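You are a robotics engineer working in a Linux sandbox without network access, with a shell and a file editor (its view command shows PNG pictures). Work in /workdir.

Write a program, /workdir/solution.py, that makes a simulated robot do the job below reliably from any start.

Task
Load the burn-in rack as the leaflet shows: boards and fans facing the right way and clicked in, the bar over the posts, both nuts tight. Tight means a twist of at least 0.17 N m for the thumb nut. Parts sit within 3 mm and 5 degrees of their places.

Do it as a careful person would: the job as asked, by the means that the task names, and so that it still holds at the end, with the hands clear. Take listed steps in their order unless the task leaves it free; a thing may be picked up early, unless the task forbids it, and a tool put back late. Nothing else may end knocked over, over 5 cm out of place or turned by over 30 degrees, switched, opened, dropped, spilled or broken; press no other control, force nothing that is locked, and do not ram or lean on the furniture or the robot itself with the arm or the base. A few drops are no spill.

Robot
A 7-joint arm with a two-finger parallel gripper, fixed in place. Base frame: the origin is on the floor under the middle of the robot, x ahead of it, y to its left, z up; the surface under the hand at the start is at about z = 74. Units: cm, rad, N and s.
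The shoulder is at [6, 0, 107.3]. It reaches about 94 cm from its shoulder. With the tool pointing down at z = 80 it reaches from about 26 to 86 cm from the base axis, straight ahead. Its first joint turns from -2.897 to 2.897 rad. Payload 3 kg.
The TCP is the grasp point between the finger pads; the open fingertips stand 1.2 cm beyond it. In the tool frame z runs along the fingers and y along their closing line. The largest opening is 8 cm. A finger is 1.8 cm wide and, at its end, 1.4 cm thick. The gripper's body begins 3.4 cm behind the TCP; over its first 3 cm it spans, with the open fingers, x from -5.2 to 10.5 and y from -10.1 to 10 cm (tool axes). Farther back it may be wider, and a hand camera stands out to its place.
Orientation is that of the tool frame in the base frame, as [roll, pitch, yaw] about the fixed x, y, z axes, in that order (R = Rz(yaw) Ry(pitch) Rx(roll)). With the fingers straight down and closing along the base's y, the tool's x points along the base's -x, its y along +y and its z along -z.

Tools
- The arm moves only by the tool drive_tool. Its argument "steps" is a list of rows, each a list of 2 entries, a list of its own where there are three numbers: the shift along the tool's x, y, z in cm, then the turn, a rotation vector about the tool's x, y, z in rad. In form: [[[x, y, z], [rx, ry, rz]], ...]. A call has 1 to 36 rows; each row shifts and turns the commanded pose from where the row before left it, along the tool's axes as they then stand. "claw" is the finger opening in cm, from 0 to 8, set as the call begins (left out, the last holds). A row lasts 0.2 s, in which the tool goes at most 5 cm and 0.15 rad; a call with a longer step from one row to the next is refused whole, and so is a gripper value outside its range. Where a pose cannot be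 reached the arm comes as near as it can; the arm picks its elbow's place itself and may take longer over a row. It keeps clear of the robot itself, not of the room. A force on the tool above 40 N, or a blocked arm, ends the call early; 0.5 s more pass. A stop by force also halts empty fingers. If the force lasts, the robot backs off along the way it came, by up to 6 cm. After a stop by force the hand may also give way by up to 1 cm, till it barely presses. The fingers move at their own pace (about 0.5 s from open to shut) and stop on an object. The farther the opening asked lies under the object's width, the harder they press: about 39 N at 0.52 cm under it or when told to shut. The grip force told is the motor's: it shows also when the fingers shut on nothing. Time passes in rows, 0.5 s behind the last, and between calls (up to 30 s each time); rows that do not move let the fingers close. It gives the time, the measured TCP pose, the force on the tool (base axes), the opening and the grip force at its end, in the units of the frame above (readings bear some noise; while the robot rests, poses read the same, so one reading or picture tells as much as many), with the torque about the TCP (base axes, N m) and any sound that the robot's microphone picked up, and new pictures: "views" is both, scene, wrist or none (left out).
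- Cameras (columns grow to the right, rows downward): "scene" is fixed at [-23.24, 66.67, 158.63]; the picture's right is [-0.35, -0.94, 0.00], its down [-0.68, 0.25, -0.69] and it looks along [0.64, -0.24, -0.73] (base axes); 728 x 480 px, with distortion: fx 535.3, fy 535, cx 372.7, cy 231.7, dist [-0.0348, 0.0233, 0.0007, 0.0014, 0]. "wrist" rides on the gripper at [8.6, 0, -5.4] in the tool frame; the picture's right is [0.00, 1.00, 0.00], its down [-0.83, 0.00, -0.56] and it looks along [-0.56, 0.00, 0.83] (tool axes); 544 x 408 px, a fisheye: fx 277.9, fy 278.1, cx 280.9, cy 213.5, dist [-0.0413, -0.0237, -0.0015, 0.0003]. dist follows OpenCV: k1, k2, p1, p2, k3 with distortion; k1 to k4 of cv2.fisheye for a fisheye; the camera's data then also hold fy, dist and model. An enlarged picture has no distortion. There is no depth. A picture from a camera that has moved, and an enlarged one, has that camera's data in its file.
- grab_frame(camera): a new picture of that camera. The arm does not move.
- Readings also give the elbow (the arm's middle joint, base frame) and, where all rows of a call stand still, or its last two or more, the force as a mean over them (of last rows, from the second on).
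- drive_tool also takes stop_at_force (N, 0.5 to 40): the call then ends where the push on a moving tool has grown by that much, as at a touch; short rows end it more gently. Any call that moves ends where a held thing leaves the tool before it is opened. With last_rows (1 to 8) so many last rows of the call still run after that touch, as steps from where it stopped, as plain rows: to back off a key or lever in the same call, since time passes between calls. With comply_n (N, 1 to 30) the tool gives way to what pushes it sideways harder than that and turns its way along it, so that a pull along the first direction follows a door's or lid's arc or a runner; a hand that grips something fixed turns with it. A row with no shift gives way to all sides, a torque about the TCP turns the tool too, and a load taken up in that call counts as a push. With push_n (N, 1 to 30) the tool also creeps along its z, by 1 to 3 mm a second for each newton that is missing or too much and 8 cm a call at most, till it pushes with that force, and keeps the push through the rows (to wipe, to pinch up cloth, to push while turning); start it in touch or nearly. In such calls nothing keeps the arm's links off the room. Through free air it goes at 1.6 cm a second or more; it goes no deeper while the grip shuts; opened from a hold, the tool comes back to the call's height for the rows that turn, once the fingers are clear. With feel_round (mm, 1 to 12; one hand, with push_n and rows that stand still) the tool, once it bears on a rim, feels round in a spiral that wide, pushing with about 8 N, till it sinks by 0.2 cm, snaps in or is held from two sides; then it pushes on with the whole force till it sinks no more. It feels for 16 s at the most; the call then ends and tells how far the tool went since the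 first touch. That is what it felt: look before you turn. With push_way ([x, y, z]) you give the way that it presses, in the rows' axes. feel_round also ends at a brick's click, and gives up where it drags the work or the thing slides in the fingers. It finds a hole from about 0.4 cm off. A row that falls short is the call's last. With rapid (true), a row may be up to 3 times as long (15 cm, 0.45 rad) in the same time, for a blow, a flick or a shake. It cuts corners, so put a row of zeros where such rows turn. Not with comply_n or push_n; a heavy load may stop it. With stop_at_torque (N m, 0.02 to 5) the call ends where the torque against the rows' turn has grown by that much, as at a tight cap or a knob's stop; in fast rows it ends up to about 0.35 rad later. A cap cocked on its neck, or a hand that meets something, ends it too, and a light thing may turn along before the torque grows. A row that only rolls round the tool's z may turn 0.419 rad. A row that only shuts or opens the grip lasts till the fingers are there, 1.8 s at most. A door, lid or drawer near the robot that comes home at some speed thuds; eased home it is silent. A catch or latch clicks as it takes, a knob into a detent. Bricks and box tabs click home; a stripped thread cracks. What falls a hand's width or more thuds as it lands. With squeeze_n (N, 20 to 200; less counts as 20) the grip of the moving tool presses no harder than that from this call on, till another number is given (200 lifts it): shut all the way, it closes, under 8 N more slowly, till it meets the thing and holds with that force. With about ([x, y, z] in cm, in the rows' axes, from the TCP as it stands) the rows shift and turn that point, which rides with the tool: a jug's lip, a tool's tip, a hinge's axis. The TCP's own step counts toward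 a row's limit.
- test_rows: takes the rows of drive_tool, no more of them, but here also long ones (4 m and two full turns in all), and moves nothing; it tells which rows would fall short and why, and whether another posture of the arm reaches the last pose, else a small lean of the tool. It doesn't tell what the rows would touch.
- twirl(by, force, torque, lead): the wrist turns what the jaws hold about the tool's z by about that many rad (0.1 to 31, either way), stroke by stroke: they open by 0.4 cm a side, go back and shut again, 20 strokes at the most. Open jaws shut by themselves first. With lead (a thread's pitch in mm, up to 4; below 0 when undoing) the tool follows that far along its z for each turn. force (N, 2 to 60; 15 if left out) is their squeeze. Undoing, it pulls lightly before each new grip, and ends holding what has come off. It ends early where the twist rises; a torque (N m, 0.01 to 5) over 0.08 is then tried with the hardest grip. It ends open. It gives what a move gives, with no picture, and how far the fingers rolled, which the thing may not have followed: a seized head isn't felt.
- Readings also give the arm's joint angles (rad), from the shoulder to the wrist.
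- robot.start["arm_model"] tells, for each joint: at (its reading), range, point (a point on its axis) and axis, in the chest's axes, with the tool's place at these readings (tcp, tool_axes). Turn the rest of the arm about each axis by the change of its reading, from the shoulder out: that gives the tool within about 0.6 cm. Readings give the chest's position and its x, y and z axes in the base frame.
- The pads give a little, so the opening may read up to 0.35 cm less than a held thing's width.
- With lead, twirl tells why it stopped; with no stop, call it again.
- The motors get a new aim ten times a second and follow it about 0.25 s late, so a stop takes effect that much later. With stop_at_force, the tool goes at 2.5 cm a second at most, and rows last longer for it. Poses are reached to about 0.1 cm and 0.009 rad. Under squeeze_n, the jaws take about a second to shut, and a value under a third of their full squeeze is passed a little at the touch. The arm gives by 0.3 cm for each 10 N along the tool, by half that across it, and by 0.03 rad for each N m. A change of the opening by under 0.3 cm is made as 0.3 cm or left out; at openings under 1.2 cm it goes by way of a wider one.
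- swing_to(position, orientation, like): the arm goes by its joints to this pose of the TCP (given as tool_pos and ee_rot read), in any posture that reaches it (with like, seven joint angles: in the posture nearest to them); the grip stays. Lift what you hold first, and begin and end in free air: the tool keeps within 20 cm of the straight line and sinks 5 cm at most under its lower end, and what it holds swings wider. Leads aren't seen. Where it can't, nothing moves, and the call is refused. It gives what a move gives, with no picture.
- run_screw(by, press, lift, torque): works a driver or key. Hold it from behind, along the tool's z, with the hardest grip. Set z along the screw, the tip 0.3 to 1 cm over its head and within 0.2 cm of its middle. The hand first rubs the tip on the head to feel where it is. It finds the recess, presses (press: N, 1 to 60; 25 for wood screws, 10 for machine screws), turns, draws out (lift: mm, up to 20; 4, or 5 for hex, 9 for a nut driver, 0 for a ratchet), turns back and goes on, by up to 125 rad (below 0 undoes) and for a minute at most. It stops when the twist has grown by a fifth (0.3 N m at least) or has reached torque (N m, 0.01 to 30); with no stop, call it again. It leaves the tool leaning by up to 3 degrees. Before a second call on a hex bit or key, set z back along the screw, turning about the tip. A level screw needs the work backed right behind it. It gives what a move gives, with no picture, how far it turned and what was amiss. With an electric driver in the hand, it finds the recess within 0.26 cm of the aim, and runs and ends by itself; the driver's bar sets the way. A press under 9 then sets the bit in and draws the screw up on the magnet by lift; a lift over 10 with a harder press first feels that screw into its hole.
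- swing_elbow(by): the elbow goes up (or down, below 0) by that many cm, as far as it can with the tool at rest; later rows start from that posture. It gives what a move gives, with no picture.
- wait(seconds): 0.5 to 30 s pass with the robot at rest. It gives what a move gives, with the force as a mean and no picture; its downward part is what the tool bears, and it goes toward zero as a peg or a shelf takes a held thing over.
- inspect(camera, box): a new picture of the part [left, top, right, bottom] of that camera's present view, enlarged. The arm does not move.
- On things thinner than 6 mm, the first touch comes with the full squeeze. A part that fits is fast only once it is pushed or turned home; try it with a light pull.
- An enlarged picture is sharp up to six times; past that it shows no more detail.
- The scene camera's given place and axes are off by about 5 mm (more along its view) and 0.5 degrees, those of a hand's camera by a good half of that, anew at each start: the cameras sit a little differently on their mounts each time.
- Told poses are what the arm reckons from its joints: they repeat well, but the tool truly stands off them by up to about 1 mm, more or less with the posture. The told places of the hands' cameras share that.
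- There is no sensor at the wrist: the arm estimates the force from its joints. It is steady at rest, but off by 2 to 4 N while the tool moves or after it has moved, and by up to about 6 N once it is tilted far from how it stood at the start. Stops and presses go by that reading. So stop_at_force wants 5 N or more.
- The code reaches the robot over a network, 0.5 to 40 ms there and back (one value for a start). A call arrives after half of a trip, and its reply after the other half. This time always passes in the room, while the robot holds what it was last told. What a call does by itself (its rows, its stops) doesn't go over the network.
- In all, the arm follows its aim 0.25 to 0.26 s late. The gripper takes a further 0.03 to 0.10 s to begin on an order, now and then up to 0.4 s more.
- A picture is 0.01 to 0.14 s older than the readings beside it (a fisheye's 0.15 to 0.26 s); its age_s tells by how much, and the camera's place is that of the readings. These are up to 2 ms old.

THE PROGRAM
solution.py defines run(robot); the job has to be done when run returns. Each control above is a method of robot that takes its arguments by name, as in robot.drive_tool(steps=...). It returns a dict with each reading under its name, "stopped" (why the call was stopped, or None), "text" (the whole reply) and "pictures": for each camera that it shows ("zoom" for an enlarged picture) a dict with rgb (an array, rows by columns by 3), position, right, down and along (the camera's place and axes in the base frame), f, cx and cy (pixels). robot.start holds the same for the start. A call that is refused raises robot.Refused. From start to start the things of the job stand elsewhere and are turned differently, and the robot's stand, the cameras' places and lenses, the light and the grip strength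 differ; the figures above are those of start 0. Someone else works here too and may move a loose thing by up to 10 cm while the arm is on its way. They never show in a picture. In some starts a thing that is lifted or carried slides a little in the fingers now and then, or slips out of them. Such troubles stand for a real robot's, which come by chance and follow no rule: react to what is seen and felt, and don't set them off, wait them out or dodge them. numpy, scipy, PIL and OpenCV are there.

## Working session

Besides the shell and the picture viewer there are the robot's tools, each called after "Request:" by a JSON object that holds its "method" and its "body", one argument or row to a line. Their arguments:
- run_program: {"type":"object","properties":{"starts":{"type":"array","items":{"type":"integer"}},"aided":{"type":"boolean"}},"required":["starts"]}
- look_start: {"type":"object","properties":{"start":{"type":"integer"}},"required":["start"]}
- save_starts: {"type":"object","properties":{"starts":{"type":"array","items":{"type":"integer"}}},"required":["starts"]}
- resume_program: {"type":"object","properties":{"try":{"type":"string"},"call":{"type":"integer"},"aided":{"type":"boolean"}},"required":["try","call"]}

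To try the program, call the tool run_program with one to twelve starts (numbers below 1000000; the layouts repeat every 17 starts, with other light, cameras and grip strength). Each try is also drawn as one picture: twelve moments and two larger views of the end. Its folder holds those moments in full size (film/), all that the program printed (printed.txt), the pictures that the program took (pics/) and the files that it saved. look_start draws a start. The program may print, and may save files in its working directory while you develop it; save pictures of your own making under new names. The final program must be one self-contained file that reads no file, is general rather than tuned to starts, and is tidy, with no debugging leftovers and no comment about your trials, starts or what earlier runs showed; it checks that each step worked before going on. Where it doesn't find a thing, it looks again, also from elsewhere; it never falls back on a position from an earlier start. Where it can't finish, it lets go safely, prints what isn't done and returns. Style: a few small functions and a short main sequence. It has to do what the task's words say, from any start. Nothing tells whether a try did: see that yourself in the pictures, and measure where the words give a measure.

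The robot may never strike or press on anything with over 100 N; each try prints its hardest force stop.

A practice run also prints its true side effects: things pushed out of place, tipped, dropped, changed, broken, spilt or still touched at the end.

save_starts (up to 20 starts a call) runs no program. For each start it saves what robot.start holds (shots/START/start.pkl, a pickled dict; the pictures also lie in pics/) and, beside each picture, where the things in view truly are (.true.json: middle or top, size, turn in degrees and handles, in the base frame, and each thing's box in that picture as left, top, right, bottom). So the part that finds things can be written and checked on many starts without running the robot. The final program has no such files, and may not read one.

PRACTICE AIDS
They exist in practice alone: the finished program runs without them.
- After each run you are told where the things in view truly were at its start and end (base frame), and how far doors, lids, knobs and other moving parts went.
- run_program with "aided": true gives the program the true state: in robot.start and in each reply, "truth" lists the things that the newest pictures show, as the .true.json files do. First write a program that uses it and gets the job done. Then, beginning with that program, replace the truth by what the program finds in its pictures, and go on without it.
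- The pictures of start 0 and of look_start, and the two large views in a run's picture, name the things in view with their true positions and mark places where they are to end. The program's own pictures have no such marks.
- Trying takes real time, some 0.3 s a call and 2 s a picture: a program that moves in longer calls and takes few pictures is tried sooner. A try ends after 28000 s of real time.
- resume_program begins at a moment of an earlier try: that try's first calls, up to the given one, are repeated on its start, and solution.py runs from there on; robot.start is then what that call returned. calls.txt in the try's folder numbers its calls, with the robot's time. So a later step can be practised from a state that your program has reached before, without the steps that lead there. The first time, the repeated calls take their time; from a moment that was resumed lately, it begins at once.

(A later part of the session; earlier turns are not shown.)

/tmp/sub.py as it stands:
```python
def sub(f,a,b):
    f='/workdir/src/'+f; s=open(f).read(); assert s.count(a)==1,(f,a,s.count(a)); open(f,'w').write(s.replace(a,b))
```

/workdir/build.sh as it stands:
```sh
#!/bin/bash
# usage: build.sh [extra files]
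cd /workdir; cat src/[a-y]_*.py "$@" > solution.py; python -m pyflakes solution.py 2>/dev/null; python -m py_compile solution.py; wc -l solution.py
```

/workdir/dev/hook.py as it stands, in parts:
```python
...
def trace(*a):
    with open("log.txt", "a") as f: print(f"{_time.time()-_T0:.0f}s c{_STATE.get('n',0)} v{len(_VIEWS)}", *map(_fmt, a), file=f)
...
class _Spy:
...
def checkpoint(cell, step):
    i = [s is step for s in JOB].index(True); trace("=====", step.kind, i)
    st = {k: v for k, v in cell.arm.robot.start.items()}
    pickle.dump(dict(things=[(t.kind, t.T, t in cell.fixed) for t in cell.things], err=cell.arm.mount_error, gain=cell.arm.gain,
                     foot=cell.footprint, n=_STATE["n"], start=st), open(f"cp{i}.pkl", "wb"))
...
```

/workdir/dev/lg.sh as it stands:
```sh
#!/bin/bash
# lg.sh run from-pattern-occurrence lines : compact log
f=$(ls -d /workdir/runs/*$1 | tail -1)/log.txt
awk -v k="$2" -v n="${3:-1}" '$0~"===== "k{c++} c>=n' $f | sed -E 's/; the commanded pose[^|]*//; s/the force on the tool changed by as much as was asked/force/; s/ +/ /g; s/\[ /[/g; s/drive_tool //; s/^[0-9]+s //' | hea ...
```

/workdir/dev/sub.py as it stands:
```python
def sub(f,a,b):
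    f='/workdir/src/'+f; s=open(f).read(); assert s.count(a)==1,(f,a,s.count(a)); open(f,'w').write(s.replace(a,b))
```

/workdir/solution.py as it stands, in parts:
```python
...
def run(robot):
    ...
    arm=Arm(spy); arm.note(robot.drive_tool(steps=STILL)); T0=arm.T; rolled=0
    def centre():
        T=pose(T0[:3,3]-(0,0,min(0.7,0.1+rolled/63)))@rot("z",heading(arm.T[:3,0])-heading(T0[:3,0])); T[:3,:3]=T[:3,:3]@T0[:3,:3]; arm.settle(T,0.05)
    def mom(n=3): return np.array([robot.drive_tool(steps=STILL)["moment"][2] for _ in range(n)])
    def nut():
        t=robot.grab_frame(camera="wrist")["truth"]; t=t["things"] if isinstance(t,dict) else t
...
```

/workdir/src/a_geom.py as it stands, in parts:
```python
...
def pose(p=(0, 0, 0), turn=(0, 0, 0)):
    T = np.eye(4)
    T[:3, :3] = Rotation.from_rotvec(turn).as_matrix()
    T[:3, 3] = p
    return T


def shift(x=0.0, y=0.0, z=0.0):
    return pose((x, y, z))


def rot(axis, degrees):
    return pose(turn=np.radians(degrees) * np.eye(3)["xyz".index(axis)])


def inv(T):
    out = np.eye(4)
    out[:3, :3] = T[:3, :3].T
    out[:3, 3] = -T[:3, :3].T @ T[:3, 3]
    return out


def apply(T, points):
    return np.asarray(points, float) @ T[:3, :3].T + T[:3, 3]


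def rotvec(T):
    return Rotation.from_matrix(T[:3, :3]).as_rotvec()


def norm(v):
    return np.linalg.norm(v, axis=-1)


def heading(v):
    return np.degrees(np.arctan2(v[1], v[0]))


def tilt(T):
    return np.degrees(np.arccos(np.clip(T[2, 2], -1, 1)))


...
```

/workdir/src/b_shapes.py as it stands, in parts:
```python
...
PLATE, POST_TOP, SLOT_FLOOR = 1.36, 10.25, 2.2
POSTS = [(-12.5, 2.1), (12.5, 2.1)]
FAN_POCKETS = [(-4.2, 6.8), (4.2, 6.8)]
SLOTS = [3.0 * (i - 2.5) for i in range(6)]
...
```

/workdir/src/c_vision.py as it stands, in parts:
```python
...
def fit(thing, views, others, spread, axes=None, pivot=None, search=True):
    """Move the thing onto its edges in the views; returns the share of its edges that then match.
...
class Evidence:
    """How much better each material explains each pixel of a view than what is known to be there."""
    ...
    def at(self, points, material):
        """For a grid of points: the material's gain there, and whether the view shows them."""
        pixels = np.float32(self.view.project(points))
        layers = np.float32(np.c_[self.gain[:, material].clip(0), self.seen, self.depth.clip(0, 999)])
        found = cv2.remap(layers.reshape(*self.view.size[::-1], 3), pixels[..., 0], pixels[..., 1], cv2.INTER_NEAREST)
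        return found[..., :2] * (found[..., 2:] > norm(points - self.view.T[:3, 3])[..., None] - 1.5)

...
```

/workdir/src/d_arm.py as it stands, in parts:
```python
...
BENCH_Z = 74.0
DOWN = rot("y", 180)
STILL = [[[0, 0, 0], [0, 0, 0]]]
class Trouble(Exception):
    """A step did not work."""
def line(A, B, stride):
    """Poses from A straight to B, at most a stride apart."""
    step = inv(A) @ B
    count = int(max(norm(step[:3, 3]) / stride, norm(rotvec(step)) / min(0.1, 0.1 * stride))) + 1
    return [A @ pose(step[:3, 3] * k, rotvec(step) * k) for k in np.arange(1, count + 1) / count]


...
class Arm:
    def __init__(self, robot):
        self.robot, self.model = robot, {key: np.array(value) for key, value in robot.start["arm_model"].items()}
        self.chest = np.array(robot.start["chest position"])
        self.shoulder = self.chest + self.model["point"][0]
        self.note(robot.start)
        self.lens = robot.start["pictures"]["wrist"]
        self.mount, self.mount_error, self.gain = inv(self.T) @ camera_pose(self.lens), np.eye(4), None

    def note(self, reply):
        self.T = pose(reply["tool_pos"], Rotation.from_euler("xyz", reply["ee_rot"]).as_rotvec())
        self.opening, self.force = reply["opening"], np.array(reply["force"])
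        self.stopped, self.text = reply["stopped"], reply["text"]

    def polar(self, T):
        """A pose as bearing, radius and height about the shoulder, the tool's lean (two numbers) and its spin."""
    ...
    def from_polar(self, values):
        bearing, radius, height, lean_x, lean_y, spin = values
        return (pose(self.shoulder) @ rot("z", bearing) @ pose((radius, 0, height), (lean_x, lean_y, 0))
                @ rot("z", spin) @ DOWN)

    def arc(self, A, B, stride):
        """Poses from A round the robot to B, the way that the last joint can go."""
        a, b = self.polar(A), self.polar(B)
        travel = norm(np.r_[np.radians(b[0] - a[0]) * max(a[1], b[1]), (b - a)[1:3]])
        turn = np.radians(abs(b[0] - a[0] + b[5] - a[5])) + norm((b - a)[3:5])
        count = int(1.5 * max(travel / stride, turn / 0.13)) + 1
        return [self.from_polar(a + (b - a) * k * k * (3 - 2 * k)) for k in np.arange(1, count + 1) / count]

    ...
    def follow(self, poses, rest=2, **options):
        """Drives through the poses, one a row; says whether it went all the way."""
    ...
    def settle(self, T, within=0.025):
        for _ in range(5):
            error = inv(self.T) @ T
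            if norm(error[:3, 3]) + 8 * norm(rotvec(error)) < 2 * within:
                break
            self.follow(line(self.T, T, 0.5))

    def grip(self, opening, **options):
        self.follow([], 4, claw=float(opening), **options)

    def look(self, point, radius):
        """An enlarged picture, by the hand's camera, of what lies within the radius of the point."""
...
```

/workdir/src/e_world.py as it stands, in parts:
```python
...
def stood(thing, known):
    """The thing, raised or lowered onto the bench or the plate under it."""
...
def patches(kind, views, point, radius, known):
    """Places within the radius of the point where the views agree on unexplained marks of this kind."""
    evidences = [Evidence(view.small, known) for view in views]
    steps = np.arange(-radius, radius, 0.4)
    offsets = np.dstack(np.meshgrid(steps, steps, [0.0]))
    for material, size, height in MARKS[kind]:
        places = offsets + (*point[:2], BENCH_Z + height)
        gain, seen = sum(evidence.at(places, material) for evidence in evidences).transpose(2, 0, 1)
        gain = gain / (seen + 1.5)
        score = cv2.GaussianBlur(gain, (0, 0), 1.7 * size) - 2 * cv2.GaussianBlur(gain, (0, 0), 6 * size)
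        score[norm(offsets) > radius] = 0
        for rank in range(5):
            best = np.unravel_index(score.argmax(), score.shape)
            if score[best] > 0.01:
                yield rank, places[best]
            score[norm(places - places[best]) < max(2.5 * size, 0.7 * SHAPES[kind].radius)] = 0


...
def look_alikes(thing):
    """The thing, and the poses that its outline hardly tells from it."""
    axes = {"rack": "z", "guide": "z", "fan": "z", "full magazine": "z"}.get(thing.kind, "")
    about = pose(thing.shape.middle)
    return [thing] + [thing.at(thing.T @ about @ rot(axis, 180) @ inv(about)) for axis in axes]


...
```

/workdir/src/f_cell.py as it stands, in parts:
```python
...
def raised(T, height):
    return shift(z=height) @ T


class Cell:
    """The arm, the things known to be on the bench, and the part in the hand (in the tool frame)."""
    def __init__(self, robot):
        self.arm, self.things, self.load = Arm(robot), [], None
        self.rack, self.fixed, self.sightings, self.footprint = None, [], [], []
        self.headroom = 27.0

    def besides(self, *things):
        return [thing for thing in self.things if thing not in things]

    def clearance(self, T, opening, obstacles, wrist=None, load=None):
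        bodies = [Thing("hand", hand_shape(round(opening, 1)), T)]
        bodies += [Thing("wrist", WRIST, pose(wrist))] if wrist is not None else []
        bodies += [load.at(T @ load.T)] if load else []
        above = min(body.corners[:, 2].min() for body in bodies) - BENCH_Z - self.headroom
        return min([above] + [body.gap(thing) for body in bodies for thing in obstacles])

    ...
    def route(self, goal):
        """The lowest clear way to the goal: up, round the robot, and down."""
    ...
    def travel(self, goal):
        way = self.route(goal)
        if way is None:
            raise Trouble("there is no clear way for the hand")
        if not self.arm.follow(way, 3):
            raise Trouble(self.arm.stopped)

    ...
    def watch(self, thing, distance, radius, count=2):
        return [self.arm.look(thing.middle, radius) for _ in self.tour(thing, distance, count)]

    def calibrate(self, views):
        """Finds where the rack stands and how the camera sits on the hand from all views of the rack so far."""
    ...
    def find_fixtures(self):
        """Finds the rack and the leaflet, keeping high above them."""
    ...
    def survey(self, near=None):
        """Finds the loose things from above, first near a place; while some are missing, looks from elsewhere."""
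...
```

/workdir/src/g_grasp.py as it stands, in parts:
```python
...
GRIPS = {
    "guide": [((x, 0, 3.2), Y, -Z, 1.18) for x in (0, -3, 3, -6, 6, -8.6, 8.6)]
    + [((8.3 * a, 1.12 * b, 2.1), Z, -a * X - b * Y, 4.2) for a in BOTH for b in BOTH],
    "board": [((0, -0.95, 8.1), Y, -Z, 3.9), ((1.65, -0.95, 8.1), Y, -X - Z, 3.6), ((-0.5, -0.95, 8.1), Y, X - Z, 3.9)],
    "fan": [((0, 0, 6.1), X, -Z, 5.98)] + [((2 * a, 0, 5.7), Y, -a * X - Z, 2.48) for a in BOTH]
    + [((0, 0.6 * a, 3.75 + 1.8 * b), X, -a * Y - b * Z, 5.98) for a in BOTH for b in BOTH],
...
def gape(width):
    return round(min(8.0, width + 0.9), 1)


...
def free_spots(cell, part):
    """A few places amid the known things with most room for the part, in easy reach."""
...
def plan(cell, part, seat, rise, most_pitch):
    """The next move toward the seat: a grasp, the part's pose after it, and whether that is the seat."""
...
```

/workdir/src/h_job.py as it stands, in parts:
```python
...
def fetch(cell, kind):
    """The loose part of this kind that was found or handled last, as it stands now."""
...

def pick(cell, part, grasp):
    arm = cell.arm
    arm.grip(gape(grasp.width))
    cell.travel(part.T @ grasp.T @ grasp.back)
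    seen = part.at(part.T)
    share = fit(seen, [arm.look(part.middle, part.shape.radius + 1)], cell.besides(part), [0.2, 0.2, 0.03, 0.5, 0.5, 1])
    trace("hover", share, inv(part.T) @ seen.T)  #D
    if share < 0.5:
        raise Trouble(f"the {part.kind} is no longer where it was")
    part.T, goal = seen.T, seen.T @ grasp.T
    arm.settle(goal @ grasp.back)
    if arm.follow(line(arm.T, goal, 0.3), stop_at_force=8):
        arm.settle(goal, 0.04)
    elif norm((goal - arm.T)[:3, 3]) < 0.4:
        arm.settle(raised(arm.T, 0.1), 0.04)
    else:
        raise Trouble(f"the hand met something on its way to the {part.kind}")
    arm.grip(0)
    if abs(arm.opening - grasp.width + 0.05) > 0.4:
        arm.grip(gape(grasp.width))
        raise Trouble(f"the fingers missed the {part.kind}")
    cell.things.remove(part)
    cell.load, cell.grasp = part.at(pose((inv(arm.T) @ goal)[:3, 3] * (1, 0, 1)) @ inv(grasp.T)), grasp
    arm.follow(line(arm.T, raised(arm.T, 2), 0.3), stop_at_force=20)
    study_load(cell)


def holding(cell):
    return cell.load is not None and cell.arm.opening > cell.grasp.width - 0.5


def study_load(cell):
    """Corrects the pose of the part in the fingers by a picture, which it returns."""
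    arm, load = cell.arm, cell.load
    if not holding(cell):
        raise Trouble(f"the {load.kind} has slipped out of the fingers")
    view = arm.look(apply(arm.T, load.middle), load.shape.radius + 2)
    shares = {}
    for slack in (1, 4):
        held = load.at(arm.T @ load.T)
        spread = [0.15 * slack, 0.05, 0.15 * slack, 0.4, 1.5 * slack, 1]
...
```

Request:
{"method": "resume_program", "body": {
  "try": "022_start3",
  "call": 622,
  "aided": true
}}

```text
start 3: the program ran to its end; ended at 1420 s after 128 calls; force stops 0; side effects: bi nut1 is still touched; picture: runs/025_start3/film.png
truly, at the start (base frame, cm): card guide middle [54.1, 4.6, 76.1], turned 126.0 degrees; spacer sleeve middle [50.1, 23.0, 78.2], turned -50.0 degrees; card guide middle [69.7, 35.4, 76.1], turned -67.0 degrees; spacer sleeve middle [59.8, 11.5, 78.2], turned -50.0 degrees; hold-down bar middle [29.4, 30.1, 76.8], turned -54.0 degrees; burn-in board middle [10.6, 47.5, 79.4], turned -102.0 degrees; burn-in board middle [11.2, 50.7, 79.4], turned -102.0 degrees; burn-in board middle [11.9, 54.0, 79.4], turned -102.0 degrees; burn-in board middle [12.6, 57.2, 79.4], turned -102.0 degrees; burn-in board middle [13.3, 60.4, 79.4], turned -102.0 degrees; burn-in board middle [14.0, 63.6, 79.4], turned -102.0 degrees; cooling fan middle [57.5, 25.6, 78.2], turned -50.0 degrees; thumb nut middle [54.5, 21.4, 75.5], turned 4.0 degrees; cooling fan middle [63.6, 18.2, 78.2], turned -50.0 degrees; thumb nut middle [77.1, 16.5, 74.7], turned 48.0 degrees; leaflet middle [46.9, 64.4, 87.3], turned -28.0 degrees
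truly, at the end (base frame, cm): card guide middle [39.3, 39.3, 77.5], turned -45.0 degrees; spacer sleeve middle [29.7, 47.3, 78.8], turned 111.0 degrees; card guide middle [34.7, 34.7, 77.5], turned 135.0 degrees; spacer sleeve middle [47.3, 29.6, 78.8], turned 27.0 degrees; hold-down bar middle [38.5, 38.5, 85.1], turned 135.0 degrees; burn-in board middle [42.7, 31.3, 80.8], turned -45.0 degrees; burn-in board middle [40.6, 33.4, 80.8], turned -45.0 degrees; burn-in board middle [38.5, 35.5, 80.8], turned -45.0 degrees; burn-in board middle [36.3, 37.6, 80.8], turned -45.0 degrees; burn-in board middle [34.2, 39.7, 80.8], turned -45.0 degrees; burn-in board middle [32.1, 41.9, 80.8], turned -45.0 degrees; cooling fan middle [44.8, 38.8, 78.8], turned -45.0 degrees; thumb nut middle [54.6, 21.4, 75.5], turned 4.0 degrees; cooling fan middle [38.8, 44.8, 78.8], turned -45.0 degrees; thumb nut middle [29.6, 47.3, 83.8], turned 26.0 degrees; board holder middle [12.4, 56.0, 74.7], turned -12.0 degrees
```

```bash
cd /workdir && cut -c1-250 runs/025_start3/log.txt
```

```text
1s c0 v0 {'name': 'thumb nut', 'centre': [29.6, 47.3, 84.4], 'size': [2.4, 2.4, 1.5], 'yaw': 126.0, 'tilt': 0, 'foot_top_z': [83.7, 85.2]}
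8s c1 v0   * twirl {'by': 9, 'lead': 1, 'torque': 0.3} 1209.60 [29.67 47.24 85.74] [1.80 -1.00 -1.00] 3.56 fingers rolled: 9.006 | strokes: 4
10s c2 v0 9.01 -43.00 [29.60 47.30 84.30]
20s c3 v0   * twirl {'by': 9, 'lead': 1, 'torque': 0.3} 1248.80 [29.59 47.27 85.45] [-0.60 -1.10 -0.20] 3.48 fingers rolled: 9.006 | strokes: 4
21s c4 v0 18.01 160.00 [29.60 47.30 84.10]
32s c5 v0   * twirl {'by': 9, 'lead': 1, 'torque': 0.3} 1288.00 [29.72 47.29 85.23] [0.60 0.20 -4.20] 3.48 fingers rolled: 9.006 | strokes: 4
33s c6 v0 27.02 4.00 [29.60 47.30 84.00]
46s c7 v0   * twirl {'by': 9, 'lead': 1, 'torque': 0.3} 1327.70 [29.70 47.29 85.12] [0.80 -0.60 -2.00] 3.48 fingers rolled: 9.006 | strokes: 5
47s c8 v0 36.02 -152.00 [29.60 47.30 83.80]
51s c15 v0 2.13 [-0.18 -0.17 -0.2 ]
54s c15 v0 -4 -161.00 [-0.22 -0.05 -0.12] [-0.12 -0.12 -0.13] 44.20 -1.83 
56s c15 v0 -19 -175.00 [-0.30 0.02 -0.15] [-0.17 -0.16 -0.15] 43.90 -1.60 
60s c15 v0 -33 170.00 [-0.24 -0.08 -0.08] [-0.06 -0.06 -0.09] 43.80 -1.37 
62s c15 v0 -47 155.00 [-0.35 -0.32 -0.11] [-0.12 -0.09 -0.13] 43.80 -1.13 
65s c15 v0 -62 141.00 [-0.22 0.04 -0.16] [-0.16 -0.15 -0.16] 43.70 -0.92 
67s c15 v0 -76 127.00 [-0.17 0.10 -0.14] [-0.15 -0.17 -0.16] 44.50 -0.69 
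69s c15 v0 -90 113.00 [-0.05 -0.21 -0.09] [-0.08 -0.08 -0.08] 43.70 -0.45 
72s c15 v0 -104 98.00 [-0.20 -0.16 -0.10] [-0.1  -0.08 -0.11] 43.90 -0.21 
75s c15 v0 -119 84.00 [-0.39 -0.14 -0.15] [-0.14 -0.15 -0.16] 44.30 0.02 
78s c15 v0 -133 69.00 [-0.29 -0.09 -0.02] [-0.01  0.   -0.01] 44.70 0.26 
81s c15 v0 -147 56.00 [-0.22 -0.02 0.03] [-0.03  0.01  0.  ] 44.10 0.49 
84s c15 v0 -161 42.00 [-0.24 0.28 0.12] [ 0.04  0.08 -0.01] 44.00 0.72 
86s c15 v0 -175 30.00 [-0.02 0.04 0.23] [0.12 0.16 0.12] 44.20 0.93 
89s c15 v0 170 27.00 [-0.50 0.13 0.23] [0.14 0.14 0.06] 43.80 1.16 
91s c15 v0 156 27.00 [-0.50 0.13 0.15] [ 0.09 -0.05 -0.02] 44.40 1.41 
94s c15 v0 141 27.00 [0.19 0.04 -0.15] [-0.11 -0.23 -0.15] 43.90 1.65 
96s c15 v0 127 26.00 [-0.28 0.28 0.28] [0.17 0.14 0.07] 43.90 1.87 
98s c15 v0 113 26.00 [-0.39 -0.28 0.16] [ 0.06 -0.03  0.1 ] 43.80 2.06 
101s c15 v0 98 26.00 [-0.13 0.00 -0.25] [-0.37 -0.33 -0.38] 43.90 2.08 
103s c15 v0 85 26.00 [-0.41 0.23 0.11] [ 0.1  -0.09  0.06] 44.00 2.06 
```

```bash
cd /workdir && cat > dev/_res.py <<'E'
def run(robot):
    spy=_Spy(robot); spy.start=pickle.load(open("/workdir/shots/3/start.pkl","rb"))
    arm=Arm(spy); arm.note(robot.drive_tool(steps=STILL)); T0=arm.T; rolled=0
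    def centre(spin=None):
        T=pose(T0[:3,3]-(0,0,min(0.7,0.1+rolled/63)))@rot("z",heading(arm.T[:3,0])-heading(T0[:3,0])); T[:3,:3]=T[:3,:3]@T0[:3,:3]
        if spin is not None:
            v=arm.polar(T); v[5]=spin; T=arm.from_polar(v); arm.follow(arm.arc(arm.T,T,1))
        arm.settle(T,0.05)
    def nut():
        t=robot.grab_frame(camera="wrist")["truth"]; t=t["things"] if isinstance(t,dict) else t
        return [x for x in t if x["name"]=="thumb nut" and x["centre"][2]>80][0]
    def roll(d): return np.array([robot.drive_tool(steps=[[[0,0,0],[0,0,d*0.07]]]*3)["moment"][2] for _ in range(8)])
    for i in range(6):
        r=spy.twirl(by=9,lead=1,torque=0.6); arm.note(r); rolled+=r["fingers rolled"]; centre(); trace(rolled, nut()["yaw"], nut()["centre"])
        if r["stopped"]: break
    for k in range(2):
        centre(50); trace("open +",roll(1)); trace("open -",roll(-1)); arm.grip(0); trace("shut +",roll(1),nut()["yaw"]); arm.grip(3.3)
E
./build.sh dev/hook.py dev/_res.py
```

```text
1405 solution.py
```

Request:
{"method": "resume_program", "body": {
  "try": "022_start3",
  "call": 622,
  "aided": true
}}

```text
start 3: the program ran to its end; ended at 1489 s after 85 calls; force stops 0; side effects: none; picture: runs/026_start3/film.png
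truly, at the start (base frame, cm): card guide middle [54.1, 4.6, 76.1], turned 126.0 degrees; spacer sleeve middle [50.1, 23.0, 78.2], turned -50.0 degrees; card guide middle [69.7, 35.4, 76.1], turned -67.0 degrees; spacer sleeve middle [59.8, 11.5, 78.2], turned -50.0 degrees; hold-down bar middle [29.4, 30.1, 76.8], turned -54.0 degrees; burn-in board middle [10.6, 47.5, 79.4], turned -102.0 degrees; burn-in board middle [11.2, 50.7, 79.4], turned -102.0 degrees; burn-in board middle [11.9, 54.0, 79.4], turned -102.0 degrees; burn-in board middle [12.6, 57.2, 79.4], turned -102.0 degrees; burn-in board middle [13.3, 60.4, 79.4], turned -102.0 degrees; burn-in board middle [14.0, 63.6, 79.4], turned -102.0 degrees; cooling fan middle [57.5, 25.6, 78.2], turned -50.0 degrees; thumb nut middle [54.5, 21.4, 75.5], turned 4.0 degrees; cooling fan middle [63.6, 18.2, 78.2], turned -50.0 degrees; thumb nut middle [77.1, 16.5, 74.7], turned 48.0 degrees; leaflet middle [46.9, 64.4, 87.3], turned -28.0 degrees
truly, at the end (base frame, cm): card guide middle [39.3, 39.3, 77.5], turned -45.0 degrees; spacer sleeve middle [29.7, 47.3, 78.8], turned 111.0 degrees; card guide middle [34.7, 34.7, 77.5], turned 135.0 degrees; spacer sleeve middle [47.3, 29.6, 78.8], turned 27.0 degrees; hold-down bar middle [38.4, 38.5, 85.1], turned 135.0 degrees; burn-in board middle [42.7, 31.3, 80.8], turned -45.0 degrees; burn-in board middle [40.6, 33.4, 80.8], turned -45.0 degrees; burn-in board middle [38.5, 35.5, 80.8], turned -45.0 degrees; burn-in board middle [36.3, 37.6, 80.8], turned -45.0 degrees; burn-in board middle [34.2, 39.7, 80.8], turned -45.0 degrees; burn-in board middle [32.1, 41.9, 80.8], turned -45.0 degrees; cooling fan middle [44.8, 38.8, 78.8], turned -45.0 degrees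; thumb nut middle [54.6, 21.4, 75.5], turned 4.0 degrees; cooling fan middle [38.8, 44.8, 78.8], turned -45.0 degrees; thumb nut middle [29.6, 47.3, 83.8], turned 23.0 degrees; board holder middle [12.4, 56.0, 74.7], turned -12.0 degrees
```

```bash
cd /workdir && cut -c1-350 runs/026_start3/log.txt
```

```text
7s c1 v0   * twirl {'by': 9, 'lead': 1, 'torque': 0.6} 1208.80 [29.65 47.26 85.69] [-0.10 1.30 -0.30] 3.56 fingers rolled: 9.006 | strokes: 4
8s c2 v0 9.01 -33.00 [29.60 47.30 84.30]
18s c3 v0   * twirl {'by': 9, 'lead': 1, 'torque': 0.6} 1249.10 [29.63 47.27 85.51] [-1.10 0.60 -0.20] 3.64 fingers rolled: 9.006 | strokes: 4
20s c8 v0 18.01 168.00 [29.60 47.30 84.10]
31s c9 v0   * twirl {'by': 9, 'lead': 1, 'torque': 0.6} 1293.60 [29.60 47.24 85.40] [1.00 0.50 -0.70] 3.46 fingers rolled: 9.006 | strokes: 4
32s c10 v0 27.02 5.00 [29.60 47.30 84.00]
44s c11 v0   * twirl {'by': 9, 'lead': 1, 'torque': 0.6} 1333.50 [29.57 47.18 85.24] [0.10 -0.80 -2.20] 3.46 fingers rolled: 9.006 | strokes: 5
46s c12 v0 36.02 -151.00 [29.60 47.30 83.80]
60s c13 v0   * twirl {'by': 9, 'lead': 1, 'torque': 0.6} 1376.80 [29.62 47.30 85.09] [0.90 0.00 -1.00] 3.48 fingers rolled: 9.006 | strokes: 5
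61s c14 v0 45.03 42.00 [29.60 47.30 83.80]
74s c15 v0   * twirl {'by': 9, 'lead': 1, 'torque': 0.6} 1416.40 [29.66 47.26 85.15] [1.30 1.50 -0.20] 3.64 fingers rolled: 3.752 | strokes: 5 | stopped: it turns too hard, or the strokes slip, at about 0.58 N m
75s c16 v0 48.78 27.00 [29.60 47.30 83.80]
78s c17 v0 open + [-0.22 -0.25 -0.05 -0.18  0.06 -0.17 -0.15 -0.09]
80s c17 v0 open - [-0.11 -0.1  -0.13 -0.12 -0.14 -0.22 -0.24 -0.18]
85s c18 v0 shut + [-0.15  0.44  0.24  0.11 -0.07  0.35  0.2   0.  ] 24.00
88s c20 v0 open + [ 0.05 -0.03  0.01 -0.12 -0.12 -0.08 -0.2  -0.13]
90s c20 v0 open - [-0.09  0.03 -0.13 -0.12 -0.06 -0.13 -0.12 -0.09]
95s c21 v0 shut + [-0.04  0.16  0.32  0.23 -0.08  0.57  0.35  0.13] 23.00
```

```bash
cd /workdir && grep -h -E "heard|feel|snap" runs/01[6-9]*/log.txt | sed -E 's/^[0-9]+s c[0-9]+ v[0-9]+ +\* drive_tool //' | cut -c1-330 | awk '{k=$0; gsub(/[-0-9.]+/,"",k)} !s[k]++' | head -20; dev/lg.sh 019_start3 fan 1 60 200
```

```text
{'push_n': 20} 315.60 [31.19 41.38 84.37] [-3.90 -5.70 18.50] 3.82 heard: snap
{'push_n': 12, 'feel_round': 3} 854.40 [44.66 38.66 81.51] [2.40 1.80 0.00] 5.95 the tool went since the first touch: [0.1, 0.12, -0.69] | heard: snap | stopped in row 6: it sank and bears again, or is held from two sides; the commanded pose is now the measured one
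287s c450 v21 eased {'push_n': 12, 'feel_round': 3} <[-0.02  0.34  0.  ] r[ 1.28  0.06 -0.19]> [2.4 1.8 0. ]
c367 v0 ===== fan 8
c375 v4 search fan [0.61@64,18/0 0.60@64,18/1 0.32@64,18/0 0.28@64,18/1]
c375 v4 size_up fan<[63.55 18.04 78.22] yaw -50.0 tilt 0.4> [0.60 0.29 0.60 0.61 0.29 0.60] [-0.12 -0.19 0.13]
c375 v4 plan fan (0, 1, 0) True <[38.76 44.53 75.34] r[0.01 -0. -44.96]> lean 0.44 0.01
c378 v5 hover 0.78 <[0. 0. 0.] r[0.02 0.41 0.07]>
c389 v6 load [0.70 0.52] <[-0.16 0.07 0.08] r[-0.11 0.26 -0.15]>
c391 v7 load [0.66 0.60] <[-0.1 0.06 0.1 ] r[-0.15 0.19 -0.21]>
c392 v8 aim 0.52 <[0.01 0.02 0.07] r[-0.02 -0.01 -0.02]> off <[0.03 0.08 2.64] r[-0.32 0.07 0.11]>
c394 v9 load [0.62 0.43] <[-0. 0.1 0.05] r[-0.03 -0.6 0.06]>
c395 v10 aim 0.54 <[-0.01 0.02 0.04] r[-0.01 0.02 0. ]> off <[0.05 0.03 1.28] r[-0.72 0.16 -0.19]>
c401 v10 * {'stop_at_force': 7} 766.80 [38.69 44.66 82.07] [-1.10 -2.00 -0.80] 5.93 stopped in row 6: force
c401 v10 lowered <[0. -0.01 0.54] r[-0.2 -0.37 -0.19]> [-1.1 -2. -0.8]
c402 v10 * {'push_n': 10} 768.50 [38.73 44.63 81.60] [-1.20 -5.70 10.50] 5.93 heard: snap
c402 v10 eased {'push_n': 10} <[0.03 -0.02 0.07] r[-0.37 -0.14 -0.19]> [-1.2 -5.7 10.5]
c403 v10 pressed 6 <[0.03 -0.02 0.07] r[-0.37 -0.14 -0.19]> [-0.3 -4.3 6. ]
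c404 v10 pressed 10 <[0.02 -0.01 0.07] r[-0.37 -0.14 -0.19]> [-1.3 -5.6 10.6]
c405 v10 pressed 15 <[0.02 -0. 0.07] r[-0.31 -0.14 -0.19]> [-1.9 -6.4 12.8]
c406 v10 pressed 20 <[0.02 -0. 0.06] r[-0.31 -0.14 -0.19]> [-2.8 -7.9 17.4]
c407 v10 pressed 25 <[0.02 -0. 0.06] r[-0.31 -0.14 -0.19]> [-4.2 -10. 24.2]
c410 v11 sits 0.81 <[0.07 0.08 0.07] r[0.6 -0.62 -0.16]>
c410 v11 ===== fan 9
c418 v15 search fan [0.58@57,25/3 0.26@57,25/3]
c418 v15 size_up fan<[57.38 25.34 78.19] yaw -49.9 tilt 0.4> [0.65 0.29 0.62 0.65 0.29 0.65] [-0.04 -0.12 0.04]
c418 v15 plan fan (0, -1, 0) True <[44.71 38.6 75.34] r[0.01 -0. -44.96]> lean 0.37 0.01
c421 v16 hover 0.66 <[-0.01 0.09 0.01] r[0.24 0.17 -0.09]>
c431 v17 load [0.71 0.62] <[-0.11 -0.09 -0. ] r[-0.04 0.56 0.36]>
c433 v18 load [0.65 0.60] <[-0.09 -0.06 -0. ] r[0.05 0.52 0.47]>
c434 v19 aim 0.67 <[-0. -0.01 0.08] r[-0. -0.03 0.03]> off <[-0.01 0.13 2.66] r[0.05 0.07 -0.42]>
c440 v20 load [0.57 0.51] <[-0.2 -0.06 0.07] r[-0.09 0.32 0.44]>
c441 v21 aim 0.40 <[0. 0. 0.] r[0. 0. 0.]> off <[0.02 0.14 1.28] r[0.19 0.18 0.1 ]>
c447 v21 * {'stop_at_force': 7} 848.00 [44.50 38.47 82.21] [2.30 0.40 0.70] 5.95 stopped in row 6: force
c447 v21 lowered <[0.01 -0.04 0.7 ] r[-0.04 -0.01 -0.02]> [2.3 0.4 0.7]
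c448 v21 eased {'push_n': 10} <[-0. -0.03 0.69] r[-0.33 -0.13 -0.02]> [-1.4 -2.5 8.8]
c449 v21 eased {'push_n': 15} <[0.01 -0.01 0.69] r[-0.21 -0.12 0.1 ]> [-0.8 -2.1 14.3]
c450 v21 * {'push_n': 12, 'feel_round': 3} 854.40 [44.66 38.66 81.51] [2.40 1.80 0.00] 5.95 the tool went since the first touch: [0.1, 0.12, -0.69] | heard: snap | stopped in row 6: it sank and bears 
c450 v21 eased {'push_n': 12, 'feel_round': 3} <[-0.02 0.34 0. ] r[1.28 0.06 -0.19]> [2.4 1.8 0. ]
c451 v21 pressed 6 <[-0.03 0.39 0. ] r[1.16 -0. -0.19]> [-0.5 0.5 5.9]
c452 v21 pressed 10 <[-0.03 0.39 0. ] r[1.16 -0. -0.19]> [-0.3 0.2 9.7]
c453 v21 pressed 15 <[-0.04 0.4 0. ] r[1.28 0.12 -0.19]> [-1.1 -0.8 14.3]
c454 v21 pressed 20 <[-0.05 0.39 -0.02] r[1.33 0.12 -0.3 ]> [-2.6 -2.2 18.4]
c455 v21 pressed 25 <[-0.03 0.41 -0.02] r[1.51 0.06 -0.3 ]> [-4.6 -4. 25.4]
c458 v22 sits 0.68 <[0.07 0.14 0.11] r[1.32 -0.53 -0.48]>
c458 v22 ===== sleeve 10
c462 v24 size_up sleeve<[50.14 22.77 78.2 ] yaw 2.4 tilt 0.2> [0.77] [0.08 -0.03 -0.08]
c462 v24 plan sleeve (0, -1, 0) True <[29.57 47.07 75.34] r[-0. -0.01 165.04]> lean 0.16 0.01
c465 v25 hover 0.99 <[-0.03 0. 0.02] r[-0.01 -0.08 0.23]>
c479 v26 load [0.55 0.51] <[0.06 -0.03 -0.03] r[0.42 0.12 -0. ]>
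c482 v27 load [0.92] <[-0.14 0.02 -0.13] r[1.1 -0.64 0. ]>
c483 v28 aim 0.74 <[-0.01 -0.05 0.05] r[-0.01 -0.02 -0.01]> off <[0.03 0.28 10.88] r[0.83 -0.48 -0.21]>
c489 v29 load [0.93] <[-0.16 0.05 -0.08] r[1.31 -0.56 -0.03]>
c490 v30 aim 0.75 <[-0.02 -0.03 0.03] r[0. -0.01 0.02]> off <[-0.03 0.03 9.43] r[0.17 -0.3 0.13]>
c497 v30 * {'stop_at_force': 7} 946.20 [29.70 47.32 81.68] [-2.70 -1.40 0.20] 1.33 stopped in row 27: force
c497 v30 lowered <[-0.09 -0.1 0.09] r[-0.12 -0.01 0.19]> [-2.7 -1.4 0.2]
c498 v30 pressed 5 <[-0.1 -0.11 0.09] r[-0. 0.1 0.19]> [-3.4 -3. 6.7]
c501 v31 sits 0.97 <[-0.05 -0.05 0.11] r[0.71 -0.07 0.19]>
c501 v31 ===== sleeve 11
c505 v33 size_up sleeve<[59.72 11.27 78.26] yaw -3.0 tilt 0.1> [0.70] [-0. -0.07 0.07]
c505 v33 plan sleeve (0, 1, 0) True <[47.26 29.41 75.34] r[0.01 -0.01 75.04]> lean 0.08 0.01
c508 v34 hover 0.97 <[-0.03 0.02 0.02] r[0.09 -0.2 -0.12]>
c522 v35 load [0.96] <[0.03 -0.03 0. ] r[-0.23 -0.18 0.04]>
```

```bash
cd /workdir && cp src/h_job.py dev/h_old.py && python - <<'E'
exec(open('/workdir/dev/sub.py').read())
sub('d_arm.py','''        self.note(robot.start)
''','''        self.clicks = 0
        self.note(robot.start)
''')
sub('d_arm.py','''        self.opening, self.force = reply["opening"], np.array(reply["force"])
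        self.stopped, self.text = reply["stopped"], reply["text"]
''','''        self.opening, self.force, self.twist = reply["opening"], np.array(reply["force"]), reply["moment"][2]
        self.stopped = reply["stopped"]
        self.clicks += "snap" in str(reply.get("heard"))
        return reply
''')
s=open('/workdir/src/h_job.py').read()
head=s[:s.index('def pick(')]
body='''def pick(cell, part, grasp):
    arm = cell.arm
    arm.grip(gape(grasp.width))
    cell.travel(part.T @ grasp.T @ grasp.back)
    seen = part.at(part.T)
    share = fit(seen, [arm.look(part.middle, part.shape.radius + 1)], cell.besides(part), [0.2, 0.2, 0.03, 0.5, 0.5, 1])
    trace("hover", share, inv(part.T) @ seen.T)  #D
    if share < 0.45:
        raise Trouble(f"the {part.kind} is no longer where it was")
    part.T, goal, cell.grasp = seen.T, seen.T @ grasp.T, grasp
    arm.settle(goal @ grasp.back)
    if arm.follow(line(arm.T, goal, 0.3), stop_at_force=8):
        arm.settle(goal, 0.04)
    else:
        arm.settle(raised(arm.T, 0.1), 0.04)
    if norm((goal - arm.T)[:3, 3]) < 0.5:
        arm.grip(0)
    if abs(arm.opening - grasp.width + 0.05) > 0.4:
        trace("opening", arm.opening, inv(goal) @ arm.T)  #D
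        arm.grip(gape(grasp.width))
        arm.follow(line(arm.T, goal @ grasp.back, 0.5))
        raise Trouble(f"the fingers did not get round the {part.kind}")
    cell.things.remove(part)
    cell.load = part.at(pose((inv(arm.T) @ goal)[:3, 3] * (1, 0, 1)) @ inv(grasp.T))
    arm.follow(line(arm.T, raised(arm.T, 2), 0.3), stop_at_force=20)
    study_load(cell)


def holding(cell):
    return cell.load is not None and cell.arm.opening > cell.grasp.width - 0.7


def study_load(cell):
    """Corrects the pose of the part in the fingers by a picture, which it returns."""
    arm, load = cell.arm, cell.load
    if not holding(cell):
        raise Trouble(f"the {load.kind} has slipped out of the fingers")
    view = arm.look(apply(arm.T, load.middle), load.shape.radius + 2)
    shares = {}
    for slack, enough in ((1, 0.75), (4, 0.55), (10, 0)):
        held = load.at(arm.T @ load.T)
        spread = [0.15 * slack ** 0.8, 0.05, 0.15 * slack ** 0.8, 0.4, 1.5 * slack, 1]
        shares[held] = fit(held, [view], cell.things, spread, arm.T, arm.T[:3, 3]) - 0.015 * slack
        if max(shares.values()) > enough:
            break
    held = max(shares, key=shares.get)
    trace("load", list(shares.values()), inv(arm.T) @ held.T @ cell.grasp.T)  #D
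    if shares[held] < 0.35:
        raise Trouble(f"the {load.kind} does not lie in the fingers as it should")
    load.T = inv(arm.T) @ held.T
    return view


def let_go(cell):
    """Opens the fingers and draws them off the part, which it returns."""
    arm, part = cell.arm, cell.load.at(cell.arm.T @ cell.load.T)
    arm.grip(gape(cell.grasp.width))
    cell.load = None
    cell.things.append(part)
    arm.follow(line(arm.T, arm.T @ cell.grasp.back, 0.6))
    return part


def lower(cell, depth, force=7, stride=0.15):
    """Lowers the hand slowly till it bears on something; says whether it does."""
    arm = cell.arm
    return not arm.follow(line(arm.T, raised(arm.T, -depth), stride), stop_at_force=force)


def set_down(cell, place):
    """Brings the part in the hand to rest on the bench, in this pose."""
    cell.travel(raised(place, 2.5) @ inv(cell.load.T))
    study_load(cell)
    cell.arm.settle(raised(place, 0.5) @ inv(cell.load.T), 0.06)
    lower(cell, 1.2, 6, 0.1)


def aim(cell, seat, height):
    """Brings the part to this height over its seat (given in the rack's frame), by a picture of both."""
    arm = cell.arm
    view = study_load(cell)
    held, rack = cell.load.at(arm.T @ cell.load.T), cell.rack.at(cell.rack.T)
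    point = apply(rack.T, seat[:3, 3])
    views = [view] if held.shape.radius > 8 else [view, arm.look(point, 14)]
    share = fit(rack, views, cell.besides(cell.rack) + [held], [0.1, 0.1, 0.05, 0.1, 0.1, 0.2], pivot=point)
    goal = (rack.T if share > 0.4 else cell.rack.T) @ seat
    trace("aim", share, inv(cell.rack.T @ seat) @ goal, "off", inv(goal) @ held.T)  #D
    if cell.clearance(goal @ inv(cell.load.T), arm.opening, cell.things) < 0:
        raise Trouble(f"the {held.kind} has slid too far in the fingers")
    arm.settle(raised(goal, height) @ inv(cell.load.T))
    return goal


def insert(cell, seat, entry):
    """Lowers the part in the hand from the height at which it enters its seat till it is down."""
    arm = cell.arm
    cell.travel(raised(cell.rack.T @ seat, entry + 2) @ inv(cell.load.T))
    for _ in range(3):
        aim(cell, seat, entry + 0.5)
        goal = aim(cell, seat, entry + 0.3)
        lower(cell, entry + 0.8, stride=0.15 if entry > 0.6 else 0.08)
        trace("lowered", inv(goal) @ arm.T @ cell.load.T, arm.force)  #D
        for options in (dict(push_n=10), dict(push_n=15), dict(push_n=12, feel_round=3)):
            if holding(cell) and (arm.T @ cell.load.T - goal)[2, 3] > 0.3:
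                arm.follow([], 6, **options)
                trace("eased", options, inv(goal) @ arm.T @ cell.load.T, arm.force)  #D
        if (arm.T @ cell.load.T - goal)[2, 3] < 0.3:
            study_load(cell)
        if (arm.T @ cell.load.T - goal)[2, 3] < 0.4:
            return
        arm.follow(line(arm.T, raised(arm.T, (raised(goal, entry + 0.5) - arm.T @ cell.load.T)[2, 3]), 0.3))
    raise Trouble(f"the {cell.load.kind} does not enter its seat")


def press(cell):
    cell.arm.follow([], 6, push_n=8)


def click_in(cell):
    """Presses harder and harder till a click has been heard."""
    for force in (15, 20, 25, 30, 30):
        if not cell.arm.clicks:
            cell.arm.follow([], 8, push_n=force)
            trace("pressed", force, cell.arm.T, cell.arm.force)  #D
    if not cell.arm.clicks:
        raise Trouble(f"the {cell.load.kind} does not click in")


def roll(arm, angle):
    """Rolls the tool about its z in short calls; returns the twist that each ends with."""
    twists = []
    for _ in range(8):
        arm.follow(line(arm.T, arm.T @ rot("z", angle / 8), 0.7), 0)
        twists.append(arm.twist)
    return twists


def tighten(cell):
    """Runs the nut down its post, and wrings it with the hardest grip till that shows it to be tight."""
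    arm, rolled = cell.arm, 0.0
    top = apply(arm.T, cell.load.T[:3, 3] * (1, 0, 1)) + (0, 0, GRIPS["nut"][0][0][2])

    def centre(spin):
        depth = min(NUT_RUN, 0.1 + 0.1 * rolled / (2 * np.pi))
        arm.settle(arm.from_polar([*arm.polar(pose(top - (0, 0, depth)) @ DOWN)[:5], spin]), 0.05)

    for _ in range(10):
        reply = arm.note(arm.robot.twirl(by=9, lead=1, torque=0.3))
        rolled += reply["fingers rolled"]
        centre(arm.polar(arm.T)[5])
        if reply["stopped"] or rolled > 50:
            arm.follow(arm.arc(arm.T, arm.from_polar([*arm.polar(arm.T)[:5], -45]), 1))
            idle = np.median(roll(arm, -100))
            centre(55)
            arm.grip(0)
            twist = np.percentile(roll(arm, 100), 75) - idle if holding(cell) else 0
            trace("twist", twist, rolled, arm.opening)  #D
            if twist > 0.19:
                return
            rolled += np.radians(100)
    raise Trouble("the nut does not come tight")


def in_place(cell, part, seat, views):
    """Whether the views show the part within 3 mm and 5 degrees of its seat, facing the right way."""
    rack = cell.rack.at(cell.rack.T)
    fit(rack, views, cell.besides(cell.rack), [0.1, 0.1, 0.05, 0.1, 0.1, 0.2], pivot=part.middle)
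    due = part.at(rack.T @ seat)
    shares = {thing: fit(thing, views, cell.besides(part), [0.15, 0.15, 0.2, 1, 1, 1])
              for thing in look_alikes(due.at(due.T))}
    seen = max(shares, key=shares.get)
    trace("sits", part.kind, list(shares.values()), seen.middle - due.middle, np.degrees(rotvec(inv(due.T) @ seen.T)))  #D
    return shares[seen] > 0.5 and norm(seen.middle - due.middle) < 0.3 and norm(rotvec(inv(due.T) @ seen.T)) < np.radians(5)


def sits(cell, part, seat):
    size = part.shape.radius
    return (in_place(cell, part, seat, [cell.arm.look(part.middle, size + 5)])
            or in_place(cell, part, seat, cell.watch(part, 15 + size, size + 5, 3)))


# ------------------------------------------------------------------ the job

# A part enters its seat at the height "entry"; "run" is how far it is then screwed down.
Step = namedtuple("Step", "kind seat entry fasten run", defaults=[0])
NUT_RUN = 0.72
JOB = ([Step("guide", shift(0, y, PLATE) @ rot("z", 180 * (y > 0)), 0.7, press) for y in (3.25, -3.25)]
       + [Step("board", shift(x, 0, SLOT_FLOOR), 3.4, click_in) for x in SLOTS]
       + [Step("fan", shift(x, y, PLATE), 0.7, click_in) for x, y in FAN_POCKETS]
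       + [Step("sleeve", shift(x, y, PLATE), POST_TOP - PLATE, press) for x, y in POSTS]
       + [Step("bar", shift(0, POSTS[0][1], 8.26), 2.0, press)]
       + [Step("nut", shift(x, y, 9.06), 0.5, tighten, NUT_RUN) for x, y in POSTS])


def move_on(cell, step):
    """Takes a part to the step's seat, or to a place from which it can get there; says whether it is seated."""
    part = fetch(cell, step.kind)
    grasp, place, final = plan(cell, part, cell.rack.T @ step.seat, step.run + step.entry + 2, 0 if step.run else 25)
    trace("plan", step.kind, grasp.name, final, place, "lean", tilt(part.T @ grasp.T @ DOWN), tilt(place @ grasp.T @ DOWN))  #D
    pick(cell, part, grasp)
    seat, cell.arm.clicks = inv(cell.rack.T) @ place, 0
    if final or step.kind == "board":
        insert(cell, raised(seat, step.run), step.entry)
    else:
        set_down(cell, place)
    if final:
        step.fasten(cell)
    part = let_go(cell)
    part.T = place
    if final and sits(cell, part, seat):
        cell.fixed.append(part)
        cell.seats[part] = seat
    return part in cell.fixed


def put_away(cell):
    """Lowers the part in the hand onto a free spot of the bench, as it hangs, and lets go."""
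    arm, load = cell.arm, cell.load
    for rise in (1, 2, 3, 3):
        if cell.clearance(arm.T, arm.opening, cell.things, load=load) < 0.5:
            arm.follow(line(arm.T, raised(arm.T, rise), 0.3), stop_at_force=25)
    held = load.at(arm.T @ load.T)
    for spot, yaw in product(free_spots(cell, held), (0, 45, -45, 90, -90, 180)):
        there = stood(held.at(pose(spot) @ rot("z", yaw) @ pose(-held.middle) @ held.T), [])
        way = holding(cell) and cell.route(raised(there.T, 3) @ inv(load.T))
        if way and arm.follow(way):
            break
    if holding(cell):
        lower(cell, 20, 6)
        let_go(cell)


def recover(cell):
    """Frees the hand after a trouble, and finds again what fell out of it."""
    arm = cell.arm
    if holding(cell):
        put_away(cell)
    lost, cell.load, place = cell.load, None, arm.T[:3, 3]
    for _ in range(4):
        if cell.clearance(arm.T, arm.opening, cell.things) < 1 or (lost and arm.T[2, 3] < BENCH_Z + 14):
            arm.follow(line(arm.T, arm.T @ shift(z=-3), 0.6), stop_at_force=20)
    if lost:
        arm.grip(8)
        cell.survey(place)


def install(cell, step):
    troubles = []
    for _ in range(10):
        try:
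            if move_on(cell, step):
                return
        except Trouble as trouble:
            trace("TROUBLE", trouble)  #D
            troubles.append(str(trouble))
            recover(cell)
    raise Trouble("; ".join(dict.fromkeys(troubles)) or f"the {step.kind} does not come to sit in its place")


def inspect_work(cell):
    """Draws the hand back from the rack, and names the parts that are out of place."""
    cell.arm.grip(8)
    views = cell.watch(cell.rack, 32, 17, 3)
    return [part.kind for part, seat in cell.seats.items()
            if not in_place(cell, part, seat, views) and not sits(cell, part, seat)]


def run(robot):
    robot = _Spy(robot)  #D
    cell, to_do = Cell(robot), list(JOB)
    _STATE["cell"] = cell  #D
    try:
        cell.find_fixtures()
        cell.survey()
        cell.calibrate(cell.watch(cell.rack, 26, 17, 3))
        while to_do:
            checkpoint(cell, to_do[0])  #D
            install(cell, to_do[0])
            to_do.pop(0)
        amiss = inspect_work(cell)
        print(f"Not done, out of place: {', '.join(amiss)}." if amiss else "The rack is loaded.")
    except (Trouble, robot.Refused) as trouble:
        print(f"Not done: {', '.join(step.kind for step in to_do) or 'the last check'} ({trouble}).")
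    except Exception:  #D
        import traceback; trace(traceback.format_exc()); print("CRASH")  #D
'''
open('/workdir/src/h_job.py','w').write(head+body)
sub('f_cell.py','''        self.headroom = 27.0
''','''        self.seats, self.headroom = {}, 27.0
''')
sub('e_world.py','''    evidences = [Evidence(view.small, known) for view in views]
''','''    evidences = [Evidence(view.small, known) for view in views]
    if not views:
        return
''')
E
./build.sh dev/hook.py; grep -n "heard" dev/hook.py
```

```text
1478 solution.py
```

```bash
cd /workdir && python - <<'E'
exec(open('/workdir/dev/sub.py').read())
sub('d_arm.py','''        self.stopped = reply["stopped"]
''','''        self.stopped, self.joints = reply["stopped"], reply["joint angles"]
''')
sub('h_job.py','''    def centre(spin):
        depth = min(NUT_RUN, 0.1 + 0.1 * rolled / (2 * np.pi))
        arm.settle(arm.from_polar([*arm.polar(pose(top - (0, 0, depth)) @ DOWN)[:5], spin]), 0.05)
''','''    def centre():
        depth = min(NUT_RUN, 0.1 + 0.1 * rolled / (2 * np.pi))
        arm.settle(pose(top - (0, 0, depth)) @ rot("z", heading(arm.T[:3, 0]) + 180) @ DOWN, 0.05)
''')
sub('h_job.py','''        centre(arm.polar(arm.T)[5])
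''','''        centre()
''')
sub('h_job.py','''            arm.follow(arm.arc(arm.T, arm.from_polar([*arm.polar(arm.T)[:5], -45]), 1))
            idle = np.median(roll(arm, -100))
            centre(55)
''','''            idle = np.median(roll(arm, -55 - np.degrees(arm.joints[6])))
            centre()
''')
E
./build.sh dev/hook.py
```

```text
1477 solution.py
```

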